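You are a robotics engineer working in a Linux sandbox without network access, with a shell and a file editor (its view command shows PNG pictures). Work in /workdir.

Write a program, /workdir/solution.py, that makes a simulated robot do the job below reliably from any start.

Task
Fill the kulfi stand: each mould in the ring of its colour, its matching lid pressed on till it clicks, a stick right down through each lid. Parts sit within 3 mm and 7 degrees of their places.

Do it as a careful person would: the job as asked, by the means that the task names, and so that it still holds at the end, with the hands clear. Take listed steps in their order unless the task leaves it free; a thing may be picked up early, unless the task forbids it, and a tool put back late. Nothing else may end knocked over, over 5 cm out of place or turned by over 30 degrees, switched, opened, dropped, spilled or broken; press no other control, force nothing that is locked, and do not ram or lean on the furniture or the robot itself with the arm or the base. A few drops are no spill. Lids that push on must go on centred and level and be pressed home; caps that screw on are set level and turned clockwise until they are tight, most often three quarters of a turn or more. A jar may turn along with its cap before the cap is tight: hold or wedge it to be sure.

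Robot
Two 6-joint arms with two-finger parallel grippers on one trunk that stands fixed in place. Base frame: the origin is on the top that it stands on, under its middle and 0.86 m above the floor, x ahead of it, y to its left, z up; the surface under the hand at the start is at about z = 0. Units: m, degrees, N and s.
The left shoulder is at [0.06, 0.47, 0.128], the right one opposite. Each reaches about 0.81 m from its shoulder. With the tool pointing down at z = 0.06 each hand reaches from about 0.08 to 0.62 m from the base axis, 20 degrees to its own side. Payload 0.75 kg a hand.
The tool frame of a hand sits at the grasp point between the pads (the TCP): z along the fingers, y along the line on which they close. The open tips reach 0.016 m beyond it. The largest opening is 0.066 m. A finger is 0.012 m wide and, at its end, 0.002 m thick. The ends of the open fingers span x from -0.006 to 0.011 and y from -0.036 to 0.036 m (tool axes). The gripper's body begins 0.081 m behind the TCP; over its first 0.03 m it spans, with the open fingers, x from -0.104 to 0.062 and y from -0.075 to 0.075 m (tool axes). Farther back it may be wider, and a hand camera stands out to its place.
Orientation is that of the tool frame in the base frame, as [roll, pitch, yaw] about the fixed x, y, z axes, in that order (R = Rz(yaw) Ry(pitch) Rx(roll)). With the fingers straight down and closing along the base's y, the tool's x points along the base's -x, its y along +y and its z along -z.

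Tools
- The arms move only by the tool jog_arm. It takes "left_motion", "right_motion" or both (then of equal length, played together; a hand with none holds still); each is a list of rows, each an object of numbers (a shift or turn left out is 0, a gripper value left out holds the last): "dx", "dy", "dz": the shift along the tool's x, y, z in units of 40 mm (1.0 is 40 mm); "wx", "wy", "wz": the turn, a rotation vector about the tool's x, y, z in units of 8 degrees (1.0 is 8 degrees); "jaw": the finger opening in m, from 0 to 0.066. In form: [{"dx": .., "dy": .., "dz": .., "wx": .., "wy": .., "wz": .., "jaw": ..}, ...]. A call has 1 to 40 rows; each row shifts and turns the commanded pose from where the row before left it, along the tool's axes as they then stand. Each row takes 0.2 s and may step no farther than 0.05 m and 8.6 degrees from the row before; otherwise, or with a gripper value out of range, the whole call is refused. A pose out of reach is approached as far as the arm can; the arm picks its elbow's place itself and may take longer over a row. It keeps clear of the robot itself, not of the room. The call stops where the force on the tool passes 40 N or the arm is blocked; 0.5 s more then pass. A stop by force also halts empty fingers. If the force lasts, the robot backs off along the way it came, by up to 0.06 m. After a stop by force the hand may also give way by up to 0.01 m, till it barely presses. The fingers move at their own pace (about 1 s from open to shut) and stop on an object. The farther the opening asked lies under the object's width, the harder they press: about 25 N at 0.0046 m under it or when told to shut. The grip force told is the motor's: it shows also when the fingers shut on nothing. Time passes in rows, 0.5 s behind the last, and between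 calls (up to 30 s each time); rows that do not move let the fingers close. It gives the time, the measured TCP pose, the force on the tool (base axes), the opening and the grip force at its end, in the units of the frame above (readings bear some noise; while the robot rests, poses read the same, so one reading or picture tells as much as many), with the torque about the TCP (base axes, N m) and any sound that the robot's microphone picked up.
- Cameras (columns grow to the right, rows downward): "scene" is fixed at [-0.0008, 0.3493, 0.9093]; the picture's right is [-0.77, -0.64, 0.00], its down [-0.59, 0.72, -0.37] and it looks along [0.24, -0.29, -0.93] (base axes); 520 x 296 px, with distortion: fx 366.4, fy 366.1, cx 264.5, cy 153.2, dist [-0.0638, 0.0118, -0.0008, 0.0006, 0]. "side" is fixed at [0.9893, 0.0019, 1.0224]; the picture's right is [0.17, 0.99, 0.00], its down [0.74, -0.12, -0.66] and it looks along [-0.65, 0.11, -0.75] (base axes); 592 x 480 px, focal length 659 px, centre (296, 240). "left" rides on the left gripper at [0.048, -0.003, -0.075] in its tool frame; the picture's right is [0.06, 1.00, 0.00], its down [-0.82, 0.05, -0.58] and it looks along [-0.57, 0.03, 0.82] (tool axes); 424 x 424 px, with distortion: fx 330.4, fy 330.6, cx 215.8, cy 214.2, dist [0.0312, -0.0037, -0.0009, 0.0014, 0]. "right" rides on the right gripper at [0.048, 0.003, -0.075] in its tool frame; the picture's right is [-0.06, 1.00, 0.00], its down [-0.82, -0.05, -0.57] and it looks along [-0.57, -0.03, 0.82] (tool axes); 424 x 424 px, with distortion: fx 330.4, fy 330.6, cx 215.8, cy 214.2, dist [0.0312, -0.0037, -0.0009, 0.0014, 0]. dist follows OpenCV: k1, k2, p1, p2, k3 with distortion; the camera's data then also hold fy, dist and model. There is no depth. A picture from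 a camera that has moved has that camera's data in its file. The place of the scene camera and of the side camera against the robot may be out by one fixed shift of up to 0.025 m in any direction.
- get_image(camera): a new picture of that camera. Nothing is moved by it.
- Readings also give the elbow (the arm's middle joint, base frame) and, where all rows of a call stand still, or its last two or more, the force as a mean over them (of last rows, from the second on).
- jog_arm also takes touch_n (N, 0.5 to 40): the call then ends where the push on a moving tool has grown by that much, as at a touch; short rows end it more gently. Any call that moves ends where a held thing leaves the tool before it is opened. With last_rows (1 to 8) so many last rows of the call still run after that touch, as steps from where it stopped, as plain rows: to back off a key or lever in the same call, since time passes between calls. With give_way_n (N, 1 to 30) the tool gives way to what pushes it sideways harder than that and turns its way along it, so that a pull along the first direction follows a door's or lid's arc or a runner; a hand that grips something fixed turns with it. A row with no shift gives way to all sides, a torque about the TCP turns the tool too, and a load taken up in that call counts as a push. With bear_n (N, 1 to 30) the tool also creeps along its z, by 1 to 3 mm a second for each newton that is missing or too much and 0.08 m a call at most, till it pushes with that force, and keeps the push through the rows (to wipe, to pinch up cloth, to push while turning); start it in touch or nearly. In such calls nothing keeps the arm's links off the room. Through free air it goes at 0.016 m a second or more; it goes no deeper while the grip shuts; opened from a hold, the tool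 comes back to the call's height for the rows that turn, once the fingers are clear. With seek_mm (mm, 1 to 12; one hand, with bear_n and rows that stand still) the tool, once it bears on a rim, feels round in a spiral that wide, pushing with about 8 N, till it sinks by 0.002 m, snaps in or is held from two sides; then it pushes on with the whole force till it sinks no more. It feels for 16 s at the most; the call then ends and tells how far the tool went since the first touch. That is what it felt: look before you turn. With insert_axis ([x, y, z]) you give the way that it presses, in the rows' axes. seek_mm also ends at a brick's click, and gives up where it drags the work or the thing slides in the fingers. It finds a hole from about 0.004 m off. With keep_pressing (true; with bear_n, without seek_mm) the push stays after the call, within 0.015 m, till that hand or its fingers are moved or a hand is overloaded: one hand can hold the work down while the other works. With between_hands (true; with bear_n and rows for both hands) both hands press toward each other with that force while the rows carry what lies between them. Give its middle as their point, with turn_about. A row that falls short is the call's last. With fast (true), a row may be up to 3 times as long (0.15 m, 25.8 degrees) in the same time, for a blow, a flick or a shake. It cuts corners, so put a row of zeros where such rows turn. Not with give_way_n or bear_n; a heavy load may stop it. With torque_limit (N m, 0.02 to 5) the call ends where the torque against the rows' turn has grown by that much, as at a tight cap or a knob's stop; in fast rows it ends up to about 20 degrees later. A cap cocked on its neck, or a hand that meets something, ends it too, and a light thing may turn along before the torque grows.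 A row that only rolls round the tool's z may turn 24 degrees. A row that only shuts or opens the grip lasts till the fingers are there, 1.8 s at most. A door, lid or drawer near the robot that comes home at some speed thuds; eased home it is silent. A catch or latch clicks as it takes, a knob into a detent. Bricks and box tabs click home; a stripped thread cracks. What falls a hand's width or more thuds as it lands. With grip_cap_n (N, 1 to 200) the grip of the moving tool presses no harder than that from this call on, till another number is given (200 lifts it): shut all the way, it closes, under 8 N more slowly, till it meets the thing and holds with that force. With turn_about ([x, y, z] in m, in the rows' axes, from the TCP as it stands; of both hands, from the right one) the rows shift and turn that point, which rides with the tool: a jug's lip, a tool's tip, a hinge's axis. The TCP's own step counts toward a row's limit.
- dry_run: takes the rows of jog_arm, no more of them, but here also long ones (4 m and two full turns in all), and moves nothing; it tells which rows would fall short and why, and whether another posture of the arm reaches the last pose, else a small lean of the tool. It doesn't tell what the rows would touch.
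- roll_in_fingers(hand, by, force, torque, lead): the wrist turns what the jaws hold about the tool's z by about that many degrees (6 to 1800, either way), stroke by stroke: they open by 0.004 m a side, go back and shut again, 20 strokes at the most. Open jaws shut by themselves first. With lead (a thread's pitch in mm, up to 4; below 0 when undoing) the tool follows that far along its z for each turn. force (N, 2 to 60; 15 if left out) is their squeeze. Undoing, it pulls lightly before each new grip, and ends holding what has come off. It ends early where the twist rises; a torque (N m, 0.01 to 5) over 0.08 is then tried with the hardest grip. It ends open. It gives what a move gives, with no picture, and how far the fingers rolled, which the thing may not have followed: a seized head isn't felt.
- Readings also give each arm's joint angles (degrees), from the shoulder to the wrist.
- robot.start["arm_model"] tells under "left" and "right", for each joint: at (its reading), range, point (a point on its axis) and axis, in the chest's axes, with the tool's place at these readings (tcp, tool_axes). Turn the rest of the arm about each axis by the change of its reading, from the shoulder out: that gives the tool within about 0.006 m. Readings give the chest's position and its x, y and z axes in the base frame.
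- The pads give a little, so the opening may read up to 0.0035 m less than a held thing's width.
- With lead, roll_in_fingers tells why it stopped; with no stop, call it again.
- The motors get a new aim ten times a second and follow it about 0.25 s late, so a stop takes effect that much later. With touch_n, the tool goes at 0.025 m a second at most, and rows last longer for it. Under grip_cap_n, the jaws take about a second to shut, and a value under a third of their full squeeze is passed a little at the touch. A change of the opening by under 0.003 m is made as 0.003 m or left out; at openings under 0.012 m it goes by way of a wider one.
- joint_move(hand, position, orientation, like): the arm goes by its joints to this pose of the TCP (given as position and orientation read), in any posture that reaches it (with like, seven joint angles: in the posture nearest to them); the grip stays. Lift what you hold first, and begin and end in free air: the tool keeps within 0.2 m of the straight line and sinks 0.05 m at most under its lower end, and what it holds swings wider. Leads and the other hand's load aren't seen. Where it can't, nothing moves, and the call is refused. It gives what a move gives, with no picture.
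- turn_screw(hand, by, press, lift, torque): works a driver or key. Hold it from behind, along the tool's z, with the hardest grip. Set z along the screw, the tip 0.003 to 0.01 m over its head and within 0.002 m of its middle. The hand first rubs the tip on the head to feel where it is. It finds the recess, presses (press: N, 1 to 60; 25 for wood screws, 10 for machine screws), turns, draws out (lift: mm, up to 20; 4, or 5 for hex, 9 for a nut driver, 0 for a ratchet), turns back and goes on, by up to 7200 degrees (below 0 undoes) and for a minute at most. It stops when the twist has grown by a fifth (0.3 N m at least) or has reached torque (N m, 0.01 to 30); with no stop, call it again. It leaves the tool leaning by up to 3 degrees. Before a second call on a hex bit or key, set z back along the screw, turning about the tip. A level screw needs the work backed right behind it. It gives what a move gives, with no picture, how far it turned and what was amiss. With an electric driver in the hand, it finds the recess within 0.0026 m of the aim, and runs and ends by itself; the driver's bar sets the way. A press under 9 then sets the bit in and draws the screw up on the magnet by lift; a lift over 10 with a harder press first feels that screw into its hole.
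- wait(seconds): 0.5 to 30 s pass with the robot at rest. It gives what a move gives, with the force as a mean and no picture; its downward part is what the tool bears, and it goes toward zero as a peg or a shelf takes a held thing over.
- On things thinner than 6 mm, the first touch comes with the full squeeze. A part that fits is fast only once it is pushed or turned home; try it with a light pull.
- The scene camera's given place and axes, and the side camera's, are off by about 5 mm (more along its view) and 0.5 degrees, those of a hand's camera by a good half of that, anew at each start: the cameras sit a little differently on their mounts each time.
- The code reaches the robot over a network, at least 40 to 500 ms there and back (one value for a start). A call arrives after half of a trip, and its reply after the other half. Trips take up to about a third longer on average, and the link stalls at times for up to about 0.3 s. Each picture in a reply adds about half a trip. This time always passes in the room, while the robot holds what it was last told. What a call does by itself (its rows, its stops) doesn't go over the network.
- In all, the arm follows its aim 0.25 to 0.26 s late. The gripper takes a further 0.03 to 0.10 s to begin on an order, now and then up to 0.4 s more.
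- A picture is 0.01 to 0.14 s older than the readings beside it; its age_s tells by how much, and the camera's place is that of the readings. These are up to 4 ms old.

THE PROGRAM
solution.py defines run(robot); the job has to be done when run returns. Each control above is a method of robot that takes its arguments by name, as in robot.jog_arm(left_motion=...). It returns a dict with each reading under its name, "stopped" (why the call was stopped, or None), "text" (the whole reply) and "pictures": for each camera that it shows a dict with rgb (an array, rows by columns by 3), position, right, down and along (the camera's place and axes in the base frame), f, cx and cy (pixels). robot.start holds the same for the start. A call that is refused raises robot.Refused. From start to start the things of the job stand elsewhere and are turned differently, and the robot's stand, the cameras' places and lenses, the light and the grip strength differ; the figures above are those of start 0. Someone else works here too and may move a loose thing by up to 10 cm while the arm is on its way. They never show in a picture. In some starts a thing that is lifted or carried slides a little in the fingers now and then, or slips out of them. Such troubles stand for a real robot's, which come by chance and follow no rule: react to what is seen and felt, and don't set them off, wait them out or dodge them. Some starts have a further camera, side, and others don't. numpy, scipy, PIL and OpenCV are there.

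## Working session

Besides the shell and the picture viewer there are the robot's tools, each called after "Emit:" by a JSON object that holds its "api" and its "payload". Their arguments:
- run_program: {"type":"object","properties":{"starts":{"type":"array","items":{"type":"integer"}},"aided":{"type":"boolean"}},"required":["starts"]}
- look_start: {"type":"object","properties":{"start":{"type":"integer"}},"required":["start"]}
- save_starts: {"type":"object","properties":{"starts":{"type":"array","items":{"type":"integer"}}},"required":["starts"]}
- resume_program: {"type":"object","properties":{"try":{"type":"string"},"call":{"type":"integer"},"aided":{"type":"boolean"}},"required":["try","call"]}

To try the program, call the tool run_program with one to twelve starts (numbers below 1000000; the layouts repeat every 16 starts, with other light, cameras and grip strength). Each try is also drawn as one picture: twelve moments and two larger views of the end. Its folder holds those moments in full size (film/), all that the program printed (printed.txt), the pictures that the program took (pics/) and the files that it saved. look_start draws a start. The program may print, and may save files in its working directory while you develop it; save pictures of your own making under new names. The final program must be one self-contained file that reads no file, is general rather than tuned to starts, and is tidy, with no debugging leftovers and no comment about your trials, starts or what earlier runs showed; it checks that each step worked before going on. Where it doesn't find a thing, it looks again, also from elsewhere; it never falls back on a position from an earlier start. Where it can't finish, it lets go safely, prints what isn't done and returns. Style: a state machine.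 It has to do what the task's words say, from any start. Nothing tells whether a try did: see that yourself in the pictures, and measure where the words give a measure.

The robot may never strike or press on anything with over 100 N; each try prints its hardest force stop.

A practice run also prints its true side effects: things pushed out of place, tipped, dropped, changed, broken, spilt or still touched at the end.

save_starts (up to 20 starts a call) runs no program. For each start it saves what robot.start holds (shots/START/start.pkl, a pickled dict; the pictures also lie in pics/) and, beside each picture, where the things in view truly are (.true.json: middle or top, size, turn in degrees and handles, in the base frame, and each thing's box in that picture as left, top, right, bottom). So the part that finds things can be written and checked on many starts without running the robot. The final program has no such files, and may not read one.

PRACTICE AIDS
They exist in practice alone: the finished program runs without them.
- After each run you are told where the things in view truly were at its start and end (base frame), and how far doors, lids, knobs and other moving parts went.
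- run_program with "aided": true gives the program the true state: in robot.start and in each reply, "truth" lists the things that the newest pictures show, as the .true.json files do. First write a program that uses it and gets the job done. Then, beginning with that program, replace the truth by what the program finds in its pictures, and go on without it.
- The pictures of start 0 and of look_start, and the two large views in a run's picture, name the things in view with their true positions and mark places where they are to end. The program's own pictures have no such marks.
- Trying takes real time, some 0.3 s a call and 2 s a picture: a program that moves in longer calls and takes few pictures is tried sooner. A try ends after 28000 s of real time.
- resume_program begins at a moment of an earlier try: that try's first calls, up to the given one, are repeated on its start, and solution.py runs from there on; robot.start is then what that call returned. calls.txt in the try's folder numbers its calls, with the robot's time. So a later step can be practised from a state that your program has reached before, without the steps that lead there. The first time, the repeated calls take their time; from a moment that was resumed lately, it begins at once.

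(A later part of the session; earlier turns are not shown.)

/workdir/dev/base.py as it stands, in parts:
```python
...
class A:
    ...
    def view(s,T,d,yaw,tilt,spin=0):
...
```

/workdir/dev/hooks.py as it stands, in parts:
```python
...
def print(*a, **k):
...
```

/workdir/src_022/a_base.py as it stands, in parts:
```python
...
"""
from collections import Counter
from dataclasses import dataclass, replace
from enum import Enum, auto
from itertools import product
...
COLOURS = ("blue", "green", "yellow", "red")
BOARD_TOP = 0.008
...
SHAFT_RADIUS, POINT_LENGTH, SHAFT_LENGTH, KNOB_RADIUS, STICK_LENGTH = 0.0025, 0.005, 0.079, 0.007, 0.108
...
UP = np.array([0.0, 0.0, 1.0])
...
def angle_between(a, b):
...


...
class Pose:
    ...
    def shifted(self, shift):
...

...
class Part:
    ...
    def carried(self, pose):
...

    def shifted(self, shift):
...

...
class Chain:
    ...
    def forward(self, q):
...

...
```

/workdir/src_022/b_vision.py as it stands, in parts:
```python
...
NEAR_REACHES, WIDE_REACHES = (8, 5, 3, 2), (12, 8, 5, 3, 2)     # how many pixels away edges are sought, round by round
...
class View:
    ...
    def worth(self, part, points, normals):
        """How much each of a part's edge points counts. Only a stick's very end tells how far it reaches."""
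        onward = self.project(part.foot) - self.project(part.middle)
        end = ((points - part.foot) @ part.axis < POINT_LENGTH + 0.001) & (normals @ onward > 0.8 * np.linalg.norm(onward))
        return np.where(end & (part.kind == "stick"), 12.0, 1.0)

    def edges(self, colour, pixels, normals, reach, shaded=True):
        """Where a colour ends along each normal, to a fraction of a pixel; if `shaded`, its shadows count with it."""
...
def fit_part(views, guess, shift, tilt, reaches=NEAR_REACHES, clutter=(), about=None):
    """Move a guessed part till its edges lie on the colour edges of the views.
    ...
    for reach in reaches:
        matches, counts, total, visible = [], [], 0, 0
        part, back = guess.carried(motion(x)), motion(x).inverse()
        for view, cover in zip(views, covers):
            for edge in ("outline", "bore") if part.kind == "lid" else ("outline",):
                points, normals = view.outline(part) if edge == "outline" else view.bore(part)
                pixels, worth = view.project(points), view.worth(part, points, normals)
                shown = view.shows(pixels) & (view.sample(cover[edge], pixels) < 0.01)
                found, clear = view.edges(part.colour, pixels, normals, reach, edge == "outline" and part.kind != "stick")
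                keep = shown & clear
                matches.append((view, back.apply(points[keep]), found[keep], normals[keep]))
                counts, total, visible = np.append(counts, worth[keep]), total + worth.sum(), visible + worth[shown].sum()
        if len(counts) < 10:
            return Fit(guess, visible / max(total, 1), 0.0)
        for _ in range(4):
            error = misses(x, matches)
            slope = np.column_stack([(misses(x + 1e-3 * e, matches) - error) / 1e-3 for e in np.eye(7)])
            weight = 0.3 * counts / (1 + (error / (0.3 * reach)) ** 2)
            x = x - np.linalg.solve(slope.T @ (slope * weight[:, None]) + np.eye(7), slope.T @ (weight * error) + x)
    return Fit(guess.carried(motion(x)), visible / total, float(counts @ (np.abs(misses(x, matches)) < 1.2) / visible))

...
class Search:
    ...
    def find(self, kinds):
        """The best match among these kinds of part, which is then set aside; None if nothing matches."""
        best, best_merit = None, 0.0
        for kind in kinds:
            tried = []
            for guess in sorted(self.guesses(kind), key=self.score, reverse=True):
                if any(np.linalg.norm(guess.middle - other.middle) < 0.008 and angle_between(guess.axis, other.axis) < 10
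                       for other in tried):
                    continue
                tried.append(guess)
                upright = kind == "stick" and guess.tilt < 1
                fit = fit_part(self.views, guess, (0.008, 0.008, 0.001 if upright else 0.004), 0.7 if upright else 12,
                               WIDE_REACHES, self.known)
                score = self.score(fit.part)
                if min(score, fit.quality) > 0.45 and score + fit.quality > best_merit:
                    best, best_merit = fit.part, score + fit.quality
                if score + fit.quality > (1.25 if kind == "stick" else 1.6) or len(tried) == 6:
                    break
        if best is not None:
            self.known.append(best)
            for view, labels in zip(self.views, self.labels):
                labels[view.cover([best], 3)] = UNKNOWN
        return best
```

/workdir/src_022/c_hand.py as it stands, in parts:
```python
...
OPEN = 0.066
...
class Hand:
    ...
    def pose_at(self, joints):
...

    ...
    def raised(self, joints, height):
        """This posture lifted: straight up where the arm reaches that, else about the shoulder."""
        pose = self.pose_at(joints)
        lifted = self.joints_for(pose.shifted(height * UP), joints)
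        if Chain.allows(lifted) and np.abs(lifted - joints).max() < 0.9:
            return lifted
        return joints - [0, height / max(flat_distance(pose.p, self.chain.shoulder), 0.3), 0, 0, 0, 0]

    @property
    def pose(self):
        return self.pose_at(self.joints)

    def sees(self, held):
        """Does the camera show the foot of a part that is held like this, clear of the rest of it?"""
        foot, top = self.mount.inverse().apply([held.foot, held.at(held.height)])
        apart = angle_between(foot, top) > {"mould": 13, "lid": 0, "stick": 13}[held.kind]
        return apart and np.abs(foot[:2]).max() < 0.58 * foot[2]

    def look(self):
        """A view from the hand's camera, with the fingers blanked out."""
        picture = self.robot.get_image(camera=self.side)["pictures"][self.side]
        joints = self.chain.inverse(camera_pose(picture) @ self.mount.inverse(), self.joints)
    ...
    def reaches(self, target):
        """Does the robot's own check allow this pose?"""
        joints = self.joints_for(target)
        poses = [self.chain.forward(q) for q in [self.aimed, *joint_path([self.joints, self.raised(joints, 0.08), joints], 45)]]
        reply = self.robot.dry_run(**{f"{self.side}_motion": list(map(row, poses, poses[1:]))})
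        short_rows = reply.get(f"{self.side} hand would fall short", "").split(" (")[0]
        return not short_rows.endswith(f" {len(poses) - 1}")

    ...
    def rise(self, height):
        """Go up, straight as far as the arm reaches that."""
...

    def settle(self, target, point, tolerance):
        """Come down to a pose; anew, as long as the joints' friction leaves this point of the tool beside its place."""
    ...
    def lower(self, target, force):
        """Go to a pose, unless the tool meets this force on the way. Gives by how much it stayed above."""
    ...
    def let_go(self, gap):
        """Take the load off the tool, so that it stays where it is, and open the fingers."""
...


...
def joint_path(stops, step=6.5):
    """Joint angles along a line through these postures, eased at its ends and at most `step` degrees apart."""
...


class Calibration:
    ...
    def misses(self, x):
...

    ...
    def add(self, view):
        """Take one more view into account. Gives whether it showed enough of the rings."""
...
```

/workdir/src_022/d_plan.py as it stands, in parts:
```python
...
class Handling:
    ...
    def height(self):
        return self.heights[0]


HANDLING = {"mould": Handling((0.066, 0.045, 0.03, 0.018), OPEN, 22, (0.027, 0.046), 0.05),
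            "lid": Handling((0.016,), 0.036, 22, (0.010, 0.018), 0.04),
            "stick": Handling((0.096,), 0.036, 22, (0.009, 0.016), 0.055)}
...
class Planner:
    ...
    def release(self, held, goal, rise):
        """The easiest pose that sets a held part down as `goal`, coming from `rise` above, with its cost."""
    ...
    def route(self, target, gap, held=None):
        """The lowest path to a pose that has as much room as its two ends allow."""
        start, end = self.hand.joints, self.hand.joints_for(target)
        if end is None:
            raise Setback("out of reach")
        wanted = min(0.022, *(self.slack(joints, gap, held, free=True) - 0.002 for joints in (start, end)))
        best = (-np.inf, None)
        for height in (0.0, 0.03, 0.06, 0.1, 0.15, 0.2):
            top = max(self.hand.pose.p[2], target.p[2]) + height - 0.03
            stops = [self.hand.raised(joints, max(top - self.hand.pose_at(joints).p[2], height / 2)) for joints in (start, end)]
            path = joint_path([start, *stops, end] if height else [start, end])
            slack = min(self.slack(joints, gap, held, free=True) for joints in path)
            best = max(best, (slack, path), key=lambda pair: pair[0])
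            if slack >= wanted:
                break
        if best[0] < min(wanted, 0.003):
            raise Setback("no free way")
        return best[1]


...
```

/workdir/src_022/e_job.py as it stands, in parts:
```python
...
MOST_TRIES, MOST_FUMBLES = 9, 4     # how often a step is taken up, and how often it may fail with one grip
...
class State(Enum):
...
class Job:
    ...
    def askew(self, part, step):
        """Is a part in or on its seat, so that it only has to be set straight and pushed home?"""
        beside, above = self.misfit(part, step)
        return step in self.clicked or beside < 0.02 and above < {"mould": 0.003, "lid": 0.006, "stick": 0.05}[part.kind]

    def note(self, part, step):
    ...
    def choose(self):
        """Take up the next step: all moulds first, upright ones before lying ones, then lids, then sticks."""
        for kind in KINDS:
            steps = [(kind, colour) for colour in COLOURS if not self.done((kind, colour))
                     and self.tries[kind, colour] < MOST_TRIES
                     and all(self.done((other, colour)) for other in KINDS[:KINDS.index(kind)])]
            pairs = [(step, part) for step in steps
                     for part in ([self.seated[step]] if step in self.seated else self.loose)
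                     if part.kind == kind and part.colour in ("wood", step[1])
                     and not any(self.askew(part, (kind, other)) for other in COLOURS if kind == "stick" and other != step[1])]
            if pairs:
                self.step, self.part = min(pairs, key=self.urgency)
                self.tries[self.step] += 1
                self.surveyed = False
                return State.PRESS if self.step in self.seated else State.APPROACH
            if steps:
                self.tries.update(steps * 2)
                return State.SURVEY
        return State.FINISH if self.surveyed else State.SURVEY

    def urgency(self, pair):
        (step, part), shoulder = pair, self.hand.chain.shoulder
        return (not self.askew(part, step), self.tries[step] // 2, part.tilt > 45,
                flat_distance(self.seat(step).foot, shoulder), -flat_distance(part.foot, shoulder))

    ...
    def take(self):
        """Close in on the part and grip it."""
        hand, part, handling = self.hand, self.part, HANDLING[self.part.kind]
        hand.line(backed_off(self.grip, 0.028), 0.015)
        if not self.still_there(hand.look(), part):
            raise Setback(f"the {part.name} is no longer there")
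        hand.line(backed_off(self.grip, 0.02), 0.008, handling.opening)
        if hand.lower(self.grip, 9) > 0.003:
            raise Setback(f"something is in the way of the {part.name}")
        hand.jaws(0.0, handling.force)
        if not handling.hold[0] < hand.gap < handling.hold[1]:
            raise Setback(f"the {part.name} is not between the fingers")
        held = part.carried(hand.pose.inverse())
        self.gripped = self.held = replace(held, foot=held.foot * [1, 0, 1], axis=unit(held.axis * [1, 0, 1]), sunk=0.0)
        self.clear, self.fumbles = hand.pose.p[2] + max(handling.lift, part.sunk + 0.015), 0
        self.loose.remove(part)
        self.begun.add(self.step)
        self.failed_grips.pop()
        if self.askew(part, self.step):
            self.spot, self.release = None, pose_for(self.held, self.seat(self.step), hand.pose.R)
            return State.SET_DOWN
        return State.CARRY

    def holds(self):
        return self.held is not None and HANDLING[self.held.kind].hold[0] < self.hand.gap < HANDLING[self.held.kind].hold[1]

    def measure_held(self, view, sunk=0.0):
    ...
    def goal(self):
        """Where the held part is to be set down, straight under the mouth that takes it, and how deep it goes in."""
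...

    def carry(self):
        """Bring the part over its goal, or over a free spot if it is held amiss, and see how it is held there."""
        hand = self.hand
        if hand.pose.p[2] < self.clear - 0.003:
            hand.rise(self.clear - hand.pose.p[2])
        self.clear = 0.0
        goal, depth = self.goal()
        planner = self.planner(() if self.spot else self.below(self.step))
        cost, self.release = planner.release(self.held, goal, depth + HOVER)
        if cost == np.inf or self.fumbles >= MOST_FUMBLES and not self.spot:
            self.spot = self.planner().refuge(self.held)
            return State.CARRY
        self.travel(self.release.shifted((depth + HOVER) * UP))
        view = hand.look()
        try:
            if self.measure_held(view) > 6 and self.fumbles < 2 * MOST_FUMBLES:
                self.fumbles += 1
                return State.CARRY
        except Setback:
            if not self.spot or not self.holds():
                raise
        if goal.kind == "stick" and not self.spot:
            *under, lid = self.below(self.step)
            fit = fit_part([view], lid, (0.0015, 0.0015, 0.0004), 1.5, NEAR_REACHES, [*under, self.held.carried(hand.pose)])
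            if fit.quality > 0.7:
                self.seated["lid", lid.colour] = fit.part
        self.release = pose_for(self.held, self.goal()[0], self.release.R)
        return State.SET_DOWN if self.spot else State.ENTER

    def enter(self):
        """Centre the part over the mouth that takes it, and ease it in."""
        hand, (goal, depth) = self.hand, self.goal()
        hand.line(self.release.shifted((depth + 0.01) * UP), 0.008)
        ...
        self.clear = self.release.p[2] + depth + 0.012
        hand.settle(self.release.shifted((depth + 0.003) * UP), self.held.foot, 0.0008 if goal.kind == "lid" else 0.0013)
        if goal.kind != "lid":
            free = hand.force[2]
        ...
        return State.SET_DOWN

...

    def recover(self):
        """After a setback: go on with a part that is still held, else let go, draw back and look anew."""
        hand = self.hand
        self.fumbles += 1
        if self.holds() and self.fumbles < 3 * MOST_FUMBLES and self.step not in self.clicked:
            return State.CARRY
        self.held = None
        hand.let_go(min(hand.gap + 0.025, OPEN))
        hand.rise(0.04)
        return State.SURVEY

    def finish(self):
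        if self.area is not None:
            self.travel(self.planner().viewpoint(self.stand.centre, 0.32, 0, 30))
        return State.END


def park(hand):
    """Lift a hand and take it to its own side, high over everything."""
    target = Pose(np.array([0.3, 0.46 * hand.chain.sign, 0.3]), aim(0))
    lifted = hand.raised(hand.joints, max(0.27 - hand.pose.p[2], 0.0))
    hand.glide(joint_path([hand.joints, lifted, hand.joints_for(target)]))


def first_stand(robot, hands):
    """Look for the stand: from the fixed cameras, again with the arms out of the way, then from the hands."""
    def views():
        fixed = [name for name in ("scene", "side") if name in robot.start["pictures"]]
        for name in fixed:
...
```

View /tmp/m.png

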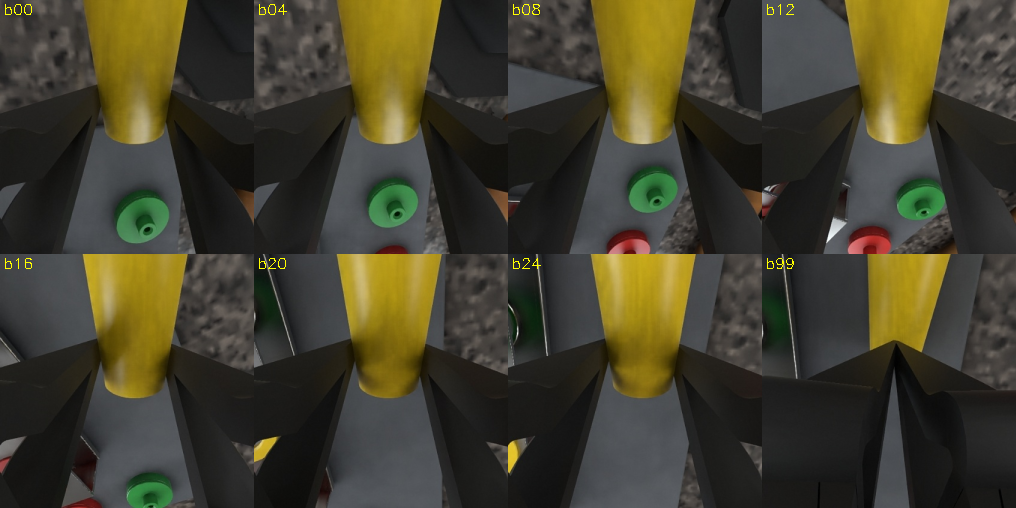

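```bash
cd /workdir && awk 'length>120 {print FILENAME": "FNR": "length}' src/*.py; cat dev/hooks.py; cat dev/inject.py; python3 -m pyflakes --version 2>&1 | head -1
```

```text
src/b_vision.py: 149: 123
src/b_vision.py: 211: 122
src/b_vision.py: 214: 122
src/b_vision.py: 349: 121
src/c_hand.py: 146: 128
src/d_plan.py: 237: 128
src/e_job.py: 93: 121
src/e_job.py: 211: 127
src/e_job.py: 272: 124
src/e_job.py: 315: 124
src/e_job.py: 329: 121


# ---- development hooks (never part of the final program)
import pickle as _pk, time as _tm, traceback as _tb
np.set_printoptions(linewidth=220, suppress=True, precision=1)
class _Rec:
    def __init__(s, robot):
        s.r = robot; s.start = robot.start; s.Refused = robot.Refused; s.log = [('start', {}, robot.start)]; s.f = open('log.txt', 'w'); s.clock = 0
    def __getattr__(s, n):
        def call(**k):
            r = getattr(s.r, n)(**k); s.log.append((n, k, {a: b for a, b in r.items() if a != 'text'})); s.clock = r.get('clock', s.clock)
            ex = {a: b for a, b in r.items() if not a.startswith(('left_', 'right_', 'chest', 'clock', 'text', 'truth', 'pictures', 'left joints', 'right joints', 'taken', 'stops so far')) and b is not None}
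            if ex: say('   #', n, ex)
            return r
        return call
RB = JOB = None
def say(*a):
    if RB: print(f'{len(RB.log)-1:3d} {RB.clock:4.0f}', *a, file=RB.f); RB.f.flush()
def _pr(p): return 'None' if p is None else f'{p.name} mid {p.middle*1000} ax {p.axis*57.3}'
def _true(p):
    r = next((r for n, k, r in RB.log[::-1] if n == 'get_image'), RB.start)
    name = {'mould': f'{p.colour} kulfi mould', 'lid': f'{p.colour} mould lid', 'stick': 'kulfi stick'}.get(p.kind)
    ts = [t for t in r.get('truth', []) if t['name'] == name]
    if not ts or JOB.stand is None: return ''
    G = Pose(JOB.stand.centre * [1, 1, 0], rot_z(np.radians((JOB.stand.heading + 45) % 90 - 45))) @ Pose(np.array([-0.32, -round(JOB.stand.centre[1] * 20) / 20, 0]), np.eye(3))
    t = min(ts, key=lambda t: np.linalg.norm(G.apply(t['centre']) - p.middle))
    return f"| err {(p.middle - G.apply(t['centre']))*1000} tilt {p.tilt:.0f}/{t['tilt']}"
def _annotate(view, parts, tag, scale=2):
    im = cv2.resize(view.rgb[..., ::-1].astype(np.uint8), None, fx=scale, fy=scale, interpolation=cv2.INTER_CUBIC)
    for c in cv2.findContours(cv2.resize(view.hidden.astype(np.uint8), None, fx=scale, fy=scale), cv2.RETR_LIST, cv2.CHAIN_APPROX_NONE)[0]: cv2.drawContours(im, [c], 0, (90, 90, 90), 1)
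    for p in parts:
        if p is None or ((p.middle - view.camera.p) @ view.camera.R[:, 2]) < 0.02: continue
        for q in view.project(view.outline(p)[0])[::2]: cv2.circle(im, tuple(np.round(((q + 0.5) * scale - 0.5) * 8).astype(int).tolist()), 8, (255, 255, 255), -1, cv2.LINE_AA, 3)
    cv2.putText(im, f'{view.n} {tag}', (8, 28), 0, 0.9, (0, 255, 255), 2)
    cv2.imwrite(f'a{view.n:03d}_{tag}.jpg', im)
_STATE = ['']; _VIEWS = []
def _wrap(cls, name, after):
    f = getattr(cls, name)
    def g(self, *a, **k):
        r = f(self, *a, **k); after(self, r, *a, **k); return r
    setattr(cls, name, g)
def _looked(h, v): v.n = len(RB.log) - 1; _VIEWS.append(v); del _VIEWS[:-12]
_wrap(Hand, 'look', _looked)
def _pose(P):
    z = P.R[:, 2]; hd = heading_of(np.cross(P.R[:, 1], UP)); return f"{P.p*1000} hd {hd:.0f} ln {np.degrees(np.arctan2(z@toward(hd),-z[2])):.0f}"
def _moved(h, r, path, jaw=None, **o):
    if h is JOB.hand: say('     mv', len(path), _pose(h.pose), 'lead', (h.pose_at(h.aimed).p - h.pose.p) * 1000, 'F', h.force, 'gap %.1f' % (h.gap * 1000), 'q', np.degrees(h.joints).round().astype(int).tolist() if len(path) > 8 else '')
_wrap(Hand, 'follow', _moved)
_wrap(Hand, "lower", lambda h, r, target, *a, **k: say('    lowered: miss', (h.pose.p - target.p) * 1000, 'F', h.force))
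_wrap(Hand, 'settle', lambda h, r, target, point, *a: say('    settled: miss', (h.pose.apply(point) - target.apply(point)) * 1000))
_wrap(Calibration, 'add', lambda c, r, v: say('    cal', r, 'err %.2f' % c.error if c.views else '', np.degrees(c.hand.errors[:6]), c.hand.errors[6:9] * 1000, 'z %.1f' % (c.hand.errors[12] * 1e3), c.stand.centre * 1000, '%.2f' % c.stand.heading))
_fit_part = fit_part; _FITS = []; _QUIET = []
_fit_held = Hand.fit_held
def _held(h, view, held, clutter):
    _QUIET.append(1); _FITS.clear(); r = _fit_held(h, view, held, clutter); _QUIET.clear()
    p = None if r is None else r.carried(h.pose)
    f = max(_FITS, key=lambda f: f.quality) if r is None else min(_FITS, key=lambda f: np.linalg.norm(f.part.foot - p.foot))
    say('    held', _pr(p), 'lean %.1f' % np.degrees(np.arctan2(r.axis[0], -r.axis[2])) if r else '', 'slid', None if r is None else (r.at(HANDLING[r.kind].height) - JOB.gripped.at(HANDLING[r.kind].height)) * 1000, 'seen %.2f q %.2f n%d' % (f.seen, f.quality, len(_FITS)), _true(f.part))
    _annotate(view, [f.part], _STATE[0]); return r
Hand.fit_held = _held
def fit_part(views, guess, *a, **k):
    f = _fit_part(views, guess, *a, **k)
    _FITS.append(f)
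    if len(views) == 1 and not _QUIET:
        say('    fit', _pr(f.part), 'moved', (f.part.middle - guess.middle) * 1000, 'seen %.2f q %.2f' % (f.seen, f.quality), _true(f.part)); _annotate(views[0], [f.part], _STATE[0])
    return f
def _still(j, r, view, part):
    say('    still', r, np.array(view.overlap(part, view.labels(part.colour))) * 100)
    if not r or _STATE[0] == 'take': _annotate(view, [part], _STATE[0])
_wrap(Job, 'still_there', _still)
def _state(name):
    f = getattr(Job, name)
    def g(self):
        _STATE[0] = name; t = _tm.process_time()
        if name != 'choose': say(name.upper(), self.step, self.tries[self.step])
        r = f(self)
        if name == 'survey':
            for p in self.loose: say('  loose', _pr(p), _true(p))
            say('  seated', ' '.join(f'{c[0]}{k[0]}:%.1f/%+.1f/%.0f' % (*np.multiply(self.misfit(p, (k, c)), 1000), p.tilt) for (k, c), p in self.seated.items()), 'cpu %.1f' % (_tm.process_time() - t))
            for v in _VIEWS[-len(TOUR):]: _annotate(v, self.loose + list(self.seated.values()), 'survey')
        return r
    setattr(Job, name, g)
for _n in ('prepare', 'survey', 'choose', 'approach', 'take', 'carry', 'enter', 'set_down', 'check', 'press', 'recover', 'finish'): _state(_n)
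_print = print
def print(*a, **k):
    _print(*a, **k)
    if 'file' not in k: say('!!!', *a)
def run(robot):
    global RB, JOB
    RB = _Rec(robot); JOB = Job(RB)
    try: JOB.run()
    except Exception: say(_tb.format_exc()); raise
    finally: _pk.dump(RB.log, open('log.pkl', 'wb'))

# ---- practice only: let one part of each kind fall while it is carried, to exercise the recovery
_rng = np.random.default_rng(); _DROP = {k: int(_rng.integers(0, 4)) for k in KINDS}; _SEEN = Counter()
_glide = Hand.glide
def _glide_drop(h, path, jaw=None, **o):
    held = JOB.held if JOB else None
    if held is not None and _STATE[0] == 'carry' and len(path) > 8 and not JOB.spot:
        _SEEN[held.kind] += 1
        if _SEEN[held.kind] - 1 == _DROP[held.kind]:
            n = 1 + int(_rng.uniform(0, 0.8) * len(path))
            _glide(h, path[:n]); say('INJECT drop of', _pr(held.carried(h.pose)))
            h.jaws(h.gap + 0.008); h.jaws(0.0)
            raise Setback('the held thing left the tool')
    return _glide(h, path, jaw, **o)
Hand.glide = _glide_drop
python3.13: No module named pyflakes
```

```bash
cd /workdir && python3 - <<'P'
import re
def sub(f, a, b):
    s=open(f).read(); assert s.count(a)==1, (f, s.count(a), a); open(f,'w').write(s.replace(a,b))
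A,B,C,D,E=['src/'+n for n in ('a_base.py','b_vision.py','c_hand.py','d_plan.py','e_job.py')]
sub(A,"from collections import Counter\n","from collections import Counter\nfrom contextlib import suppress\n")
sub(B,"""        end = ((points - part.foot) @ part.axis < POINT_LENGTH + 0.001) & (normals @ onward > 0.8 * np.linalg.norm(onward))
        return np.where(end & (part.kind == "stick"), 12.0, 1.0)""",
"""        on_point = (points - part.foot) @ part.axis < POINT_LENGTH + 0.001
        facing_onward = normals @ onward > 0.8 * np.linalg.norm(onward)
        return np.where(on_point & facing_onward & (part.kind == "stick"), 12.0, 1.0)""")
sub(B,"""                found, clear = view.edges(part.colour, pixels, normals, reach, edge == "outline" and part.kind != "stick")
""","""                shaded = edge == "outline" and part.kind != "stick"
                found, clear = view.edges(part.colour, pixels, normals, reach, shaded)
""")
sub(B,"""                counts, total, visible = np.append(counts, worth[keep]), total + worth.sum(), visible + worth[shown].sum()
""","""                counts = np.append(counts, worth[keep])
                total, visible = total + worth.sum(), visible + worth[shown].sum()
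""")
sub(B,"""                if any(np.linalg.norm(guess.middle - other.middle) < 0.008 and angle_between(guess.axis, other.axis) < 10
                       for other in tried):""","""                if any(np.linalg.norm(guess.middle - other.middle) < 0.008
                       and angle_between(guess.axis, other.axis) < 10 for other in tried):""")
sub(C,"""        poses = [self.chain.forward(q) for q in [self.aimed, *joint_path([self.joints, self.raised(joints, 0.08), joints], 45)]]
""","""        path = joint_path([self.joints, self.raised(joints, 0.08), joints], 45)
        poses = [self.chain.forward(q) for q in [self.aimed, *path]]
""")
sub(C,'''
    @property
    def error(self):
        """The usual distance, in pixels, between the rings' edges and where they should lie."""
        return float(np.median(np.abs(self.misses(self.x))))
''','')
sub(D,"""            stops = [self.hand.raised(joints, max(top - self.hand.pose_at(joints).p[2], height / 2)) for joints in (start, end)]
""","""            stops = [self.hand.raised(joints, max(top - self.hand.pose_at(joints).p[2], height / 2))
                     for joints in (start, end)]
""")
sub(E,"""        return step in self.clicked or beside < 0.02 and above < {"mould": 0.003, "lid": 0.006, "stick": 0.05}[part.kind]
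""","""        highest = {"mould": 0.003, "lid": 0.006, "stick": 0.05}[part.kind]
        return step in self.clicked or beside < 0.02 and above < highest
""")
sub(E,"""            pairs = [(step, part) for step in steps
                     for part in ([self.seated[step]] if step in self.seated else self.loose)
                     if part.kind == kind and part.colour in ("wood", step[1])
                     and not any(self.askew(part, (kind, other)) for other in COLOURS if kind == "stick" and other != step[1])]
""","""            pairs = [(step, part) for step in steps for part in self.candidates(step)]
""")
sub(E,"""    def urgency(self, pair):
""",'''    def candidates(self, step):
        """The parts that can serve a step. A stick that stands in another lid stays with that one."""
        kind, colour = step
        if step in self.seated:
            return [self.seated[step]]
        others = [(kind, other) for other in COLOURS if kind == "stick" and other != colour]
        return [part for part in self.loose if part.kind == kind and part.colour in ("wood", colour)
                and not any(self.askew(part, other) for other in others)]

    def urgency(self, pair):
''')
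sub(E,"""        return self.held is not None and HANDLING[self.held.kind].hold[0] < self.hand.gap < HANDLING[self.held.kind].hold[1]
""","""        return self.held is not None and HANDLING[self.held.kind].holds(self.hand.gap)
""")
sub(E,"""        if not handling.hold[0] < hand.gap < handling.hold[1]:""","""        if not handling.holds(hand.gap):""")
sub(D,"""        return self.heights[0]
""","""        return self.heights[0]

    def holds(self, gap):
        return self.hold[0] < gap < self.hold[1]
""")
sub(E,"""            fit = fit_part([view], lid, (0.0015, 0.0015, 0.0004), 1.5, NEAR_REACHES, [*under, self.held.carried(hand.pose)])
""","""            clutter = [*under, self.held.carried(hand.pose)]
            fit = fit_part([view], lid, (0.0015, 0.0015, 0.0004), 1.5, NEAR_REACHES, clutter)
""")
sub(E,"""        hand.settle(self.release.shifted((depth + 0.003) * UP), self.held.foot, 0.0008 if goal.kind == "lid" else 0.0013)
""","""        tolerance = 0.0008 if goal.kind == "lid" else 0.0013
        hand.settle(self.release.shifted((depth + 0.003) * UP), self.held.foot, tolerance)
""")
s=open(E).read()
i,j=s.index("    def recover(self):"),s.index("def park(hand):")
s=s[:i]+'''    def recover(self):
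        """After a setback: go on with a part that is still held, else let go, draw back and look anew."""
        self.fumbles += 1
        if self.holds() and self.fumbles < 3 * MOST_FUMBLES and self.step not in self.clicked:
            return State.CARRY
        self.empty_hand()
        return State.SURVEY

    def empty_hand(self):
        """Lower what is still held till it rests on something, let go and rise."""
        hand = self.hand
        if self.holds() and self.step not in self.clicked:
            with suppress(Setback):
                hand.lower(hand.pose.shifted((BOARD_TOP - self.held.carried(hand.pose).bottom) * UP), 8)
        self.held = None
        hand.let_go(min(hand.gap + 0.025, OPEN))
        hand.rise(0.04)

    def finish(self):
        """Leave the hand empty and clear of the stand."""
        if self.held is not None:
            self.empty_hand()
        if self.hand is not None:
            park(self.hand)
        return State.END


'''+s[j:]
open(E,'w').write(s)
sub('dev/hooks.py',"'err %.2f' % c.error if c.views","'err %.2f' % np.median(np.abs(c.misses(c.x))) if c.views")
P
awk 'length>120 {print FILENAME": "FNR": "length}' src/*.py; ./build.sh
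cat > dev/unused.py <<'P'
import ast,re,sys
s=open('solution.py').read(); t=ast.parse(s)
names=set()
for n in ast.walk(t):
    if isinstance(n,(ast.FunctionDef,ast.ClassDef)): names.add(n.name)
    if isinstance(n,ast.Name) and isinstance(n.ctx,ast.Store): names.add(n.id)
    if isinstance(n,ast.Attribute) and isinstance(n.ctx,ast.Store): names.add(n.attr)
    if isinstance(n,ast.alias): names.add(n.asname or n.name)
loads={n.id for n in ast.walk(t) if isinstance(n,ast.Name) and isinstance(n.ctx,ast.Load)}|{n.attr for n in ast.walk(t) if isinstance(n,ast.Attribute) and isinstance(n.ctx,ast.Load)}
print('never read:',sorted(names-loads))
for f in ast.walk(t):
    if isinstance(f,ast.FunctionDef):
        st={n.id for n in ast.walk(f) if isinstance(n,ast.Name) and isinstance(n.ctx,ast.Store)}|{a.arg for a in f.args.args}
        ld={n.id for n in ast.walk(f) if isinstance(n,ast.Name) and isinstance(n.ctx,ast.Load)}
        u=st-ld-{'_','self'}
        if u: print(f.name,u)
P
python3 dev/unused.py
```

```text
1626 lines
never read: ['_', '__init__', '__matmul__']
```

```bash
cd /workdir && rm -rf src_024 && cp -r src src_024 && python3 -c "print([n%16 for n in (1008,1025,1044,1061,1078,1096,1113,1132,1150,1167,1170,1187)])" && grep -c truth solution.py; grep -n "open(" solution.py
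```

```text
[0, 1, 4, 5, 6, 8, 9, 12, 14, 15, 2, 3]
0
```

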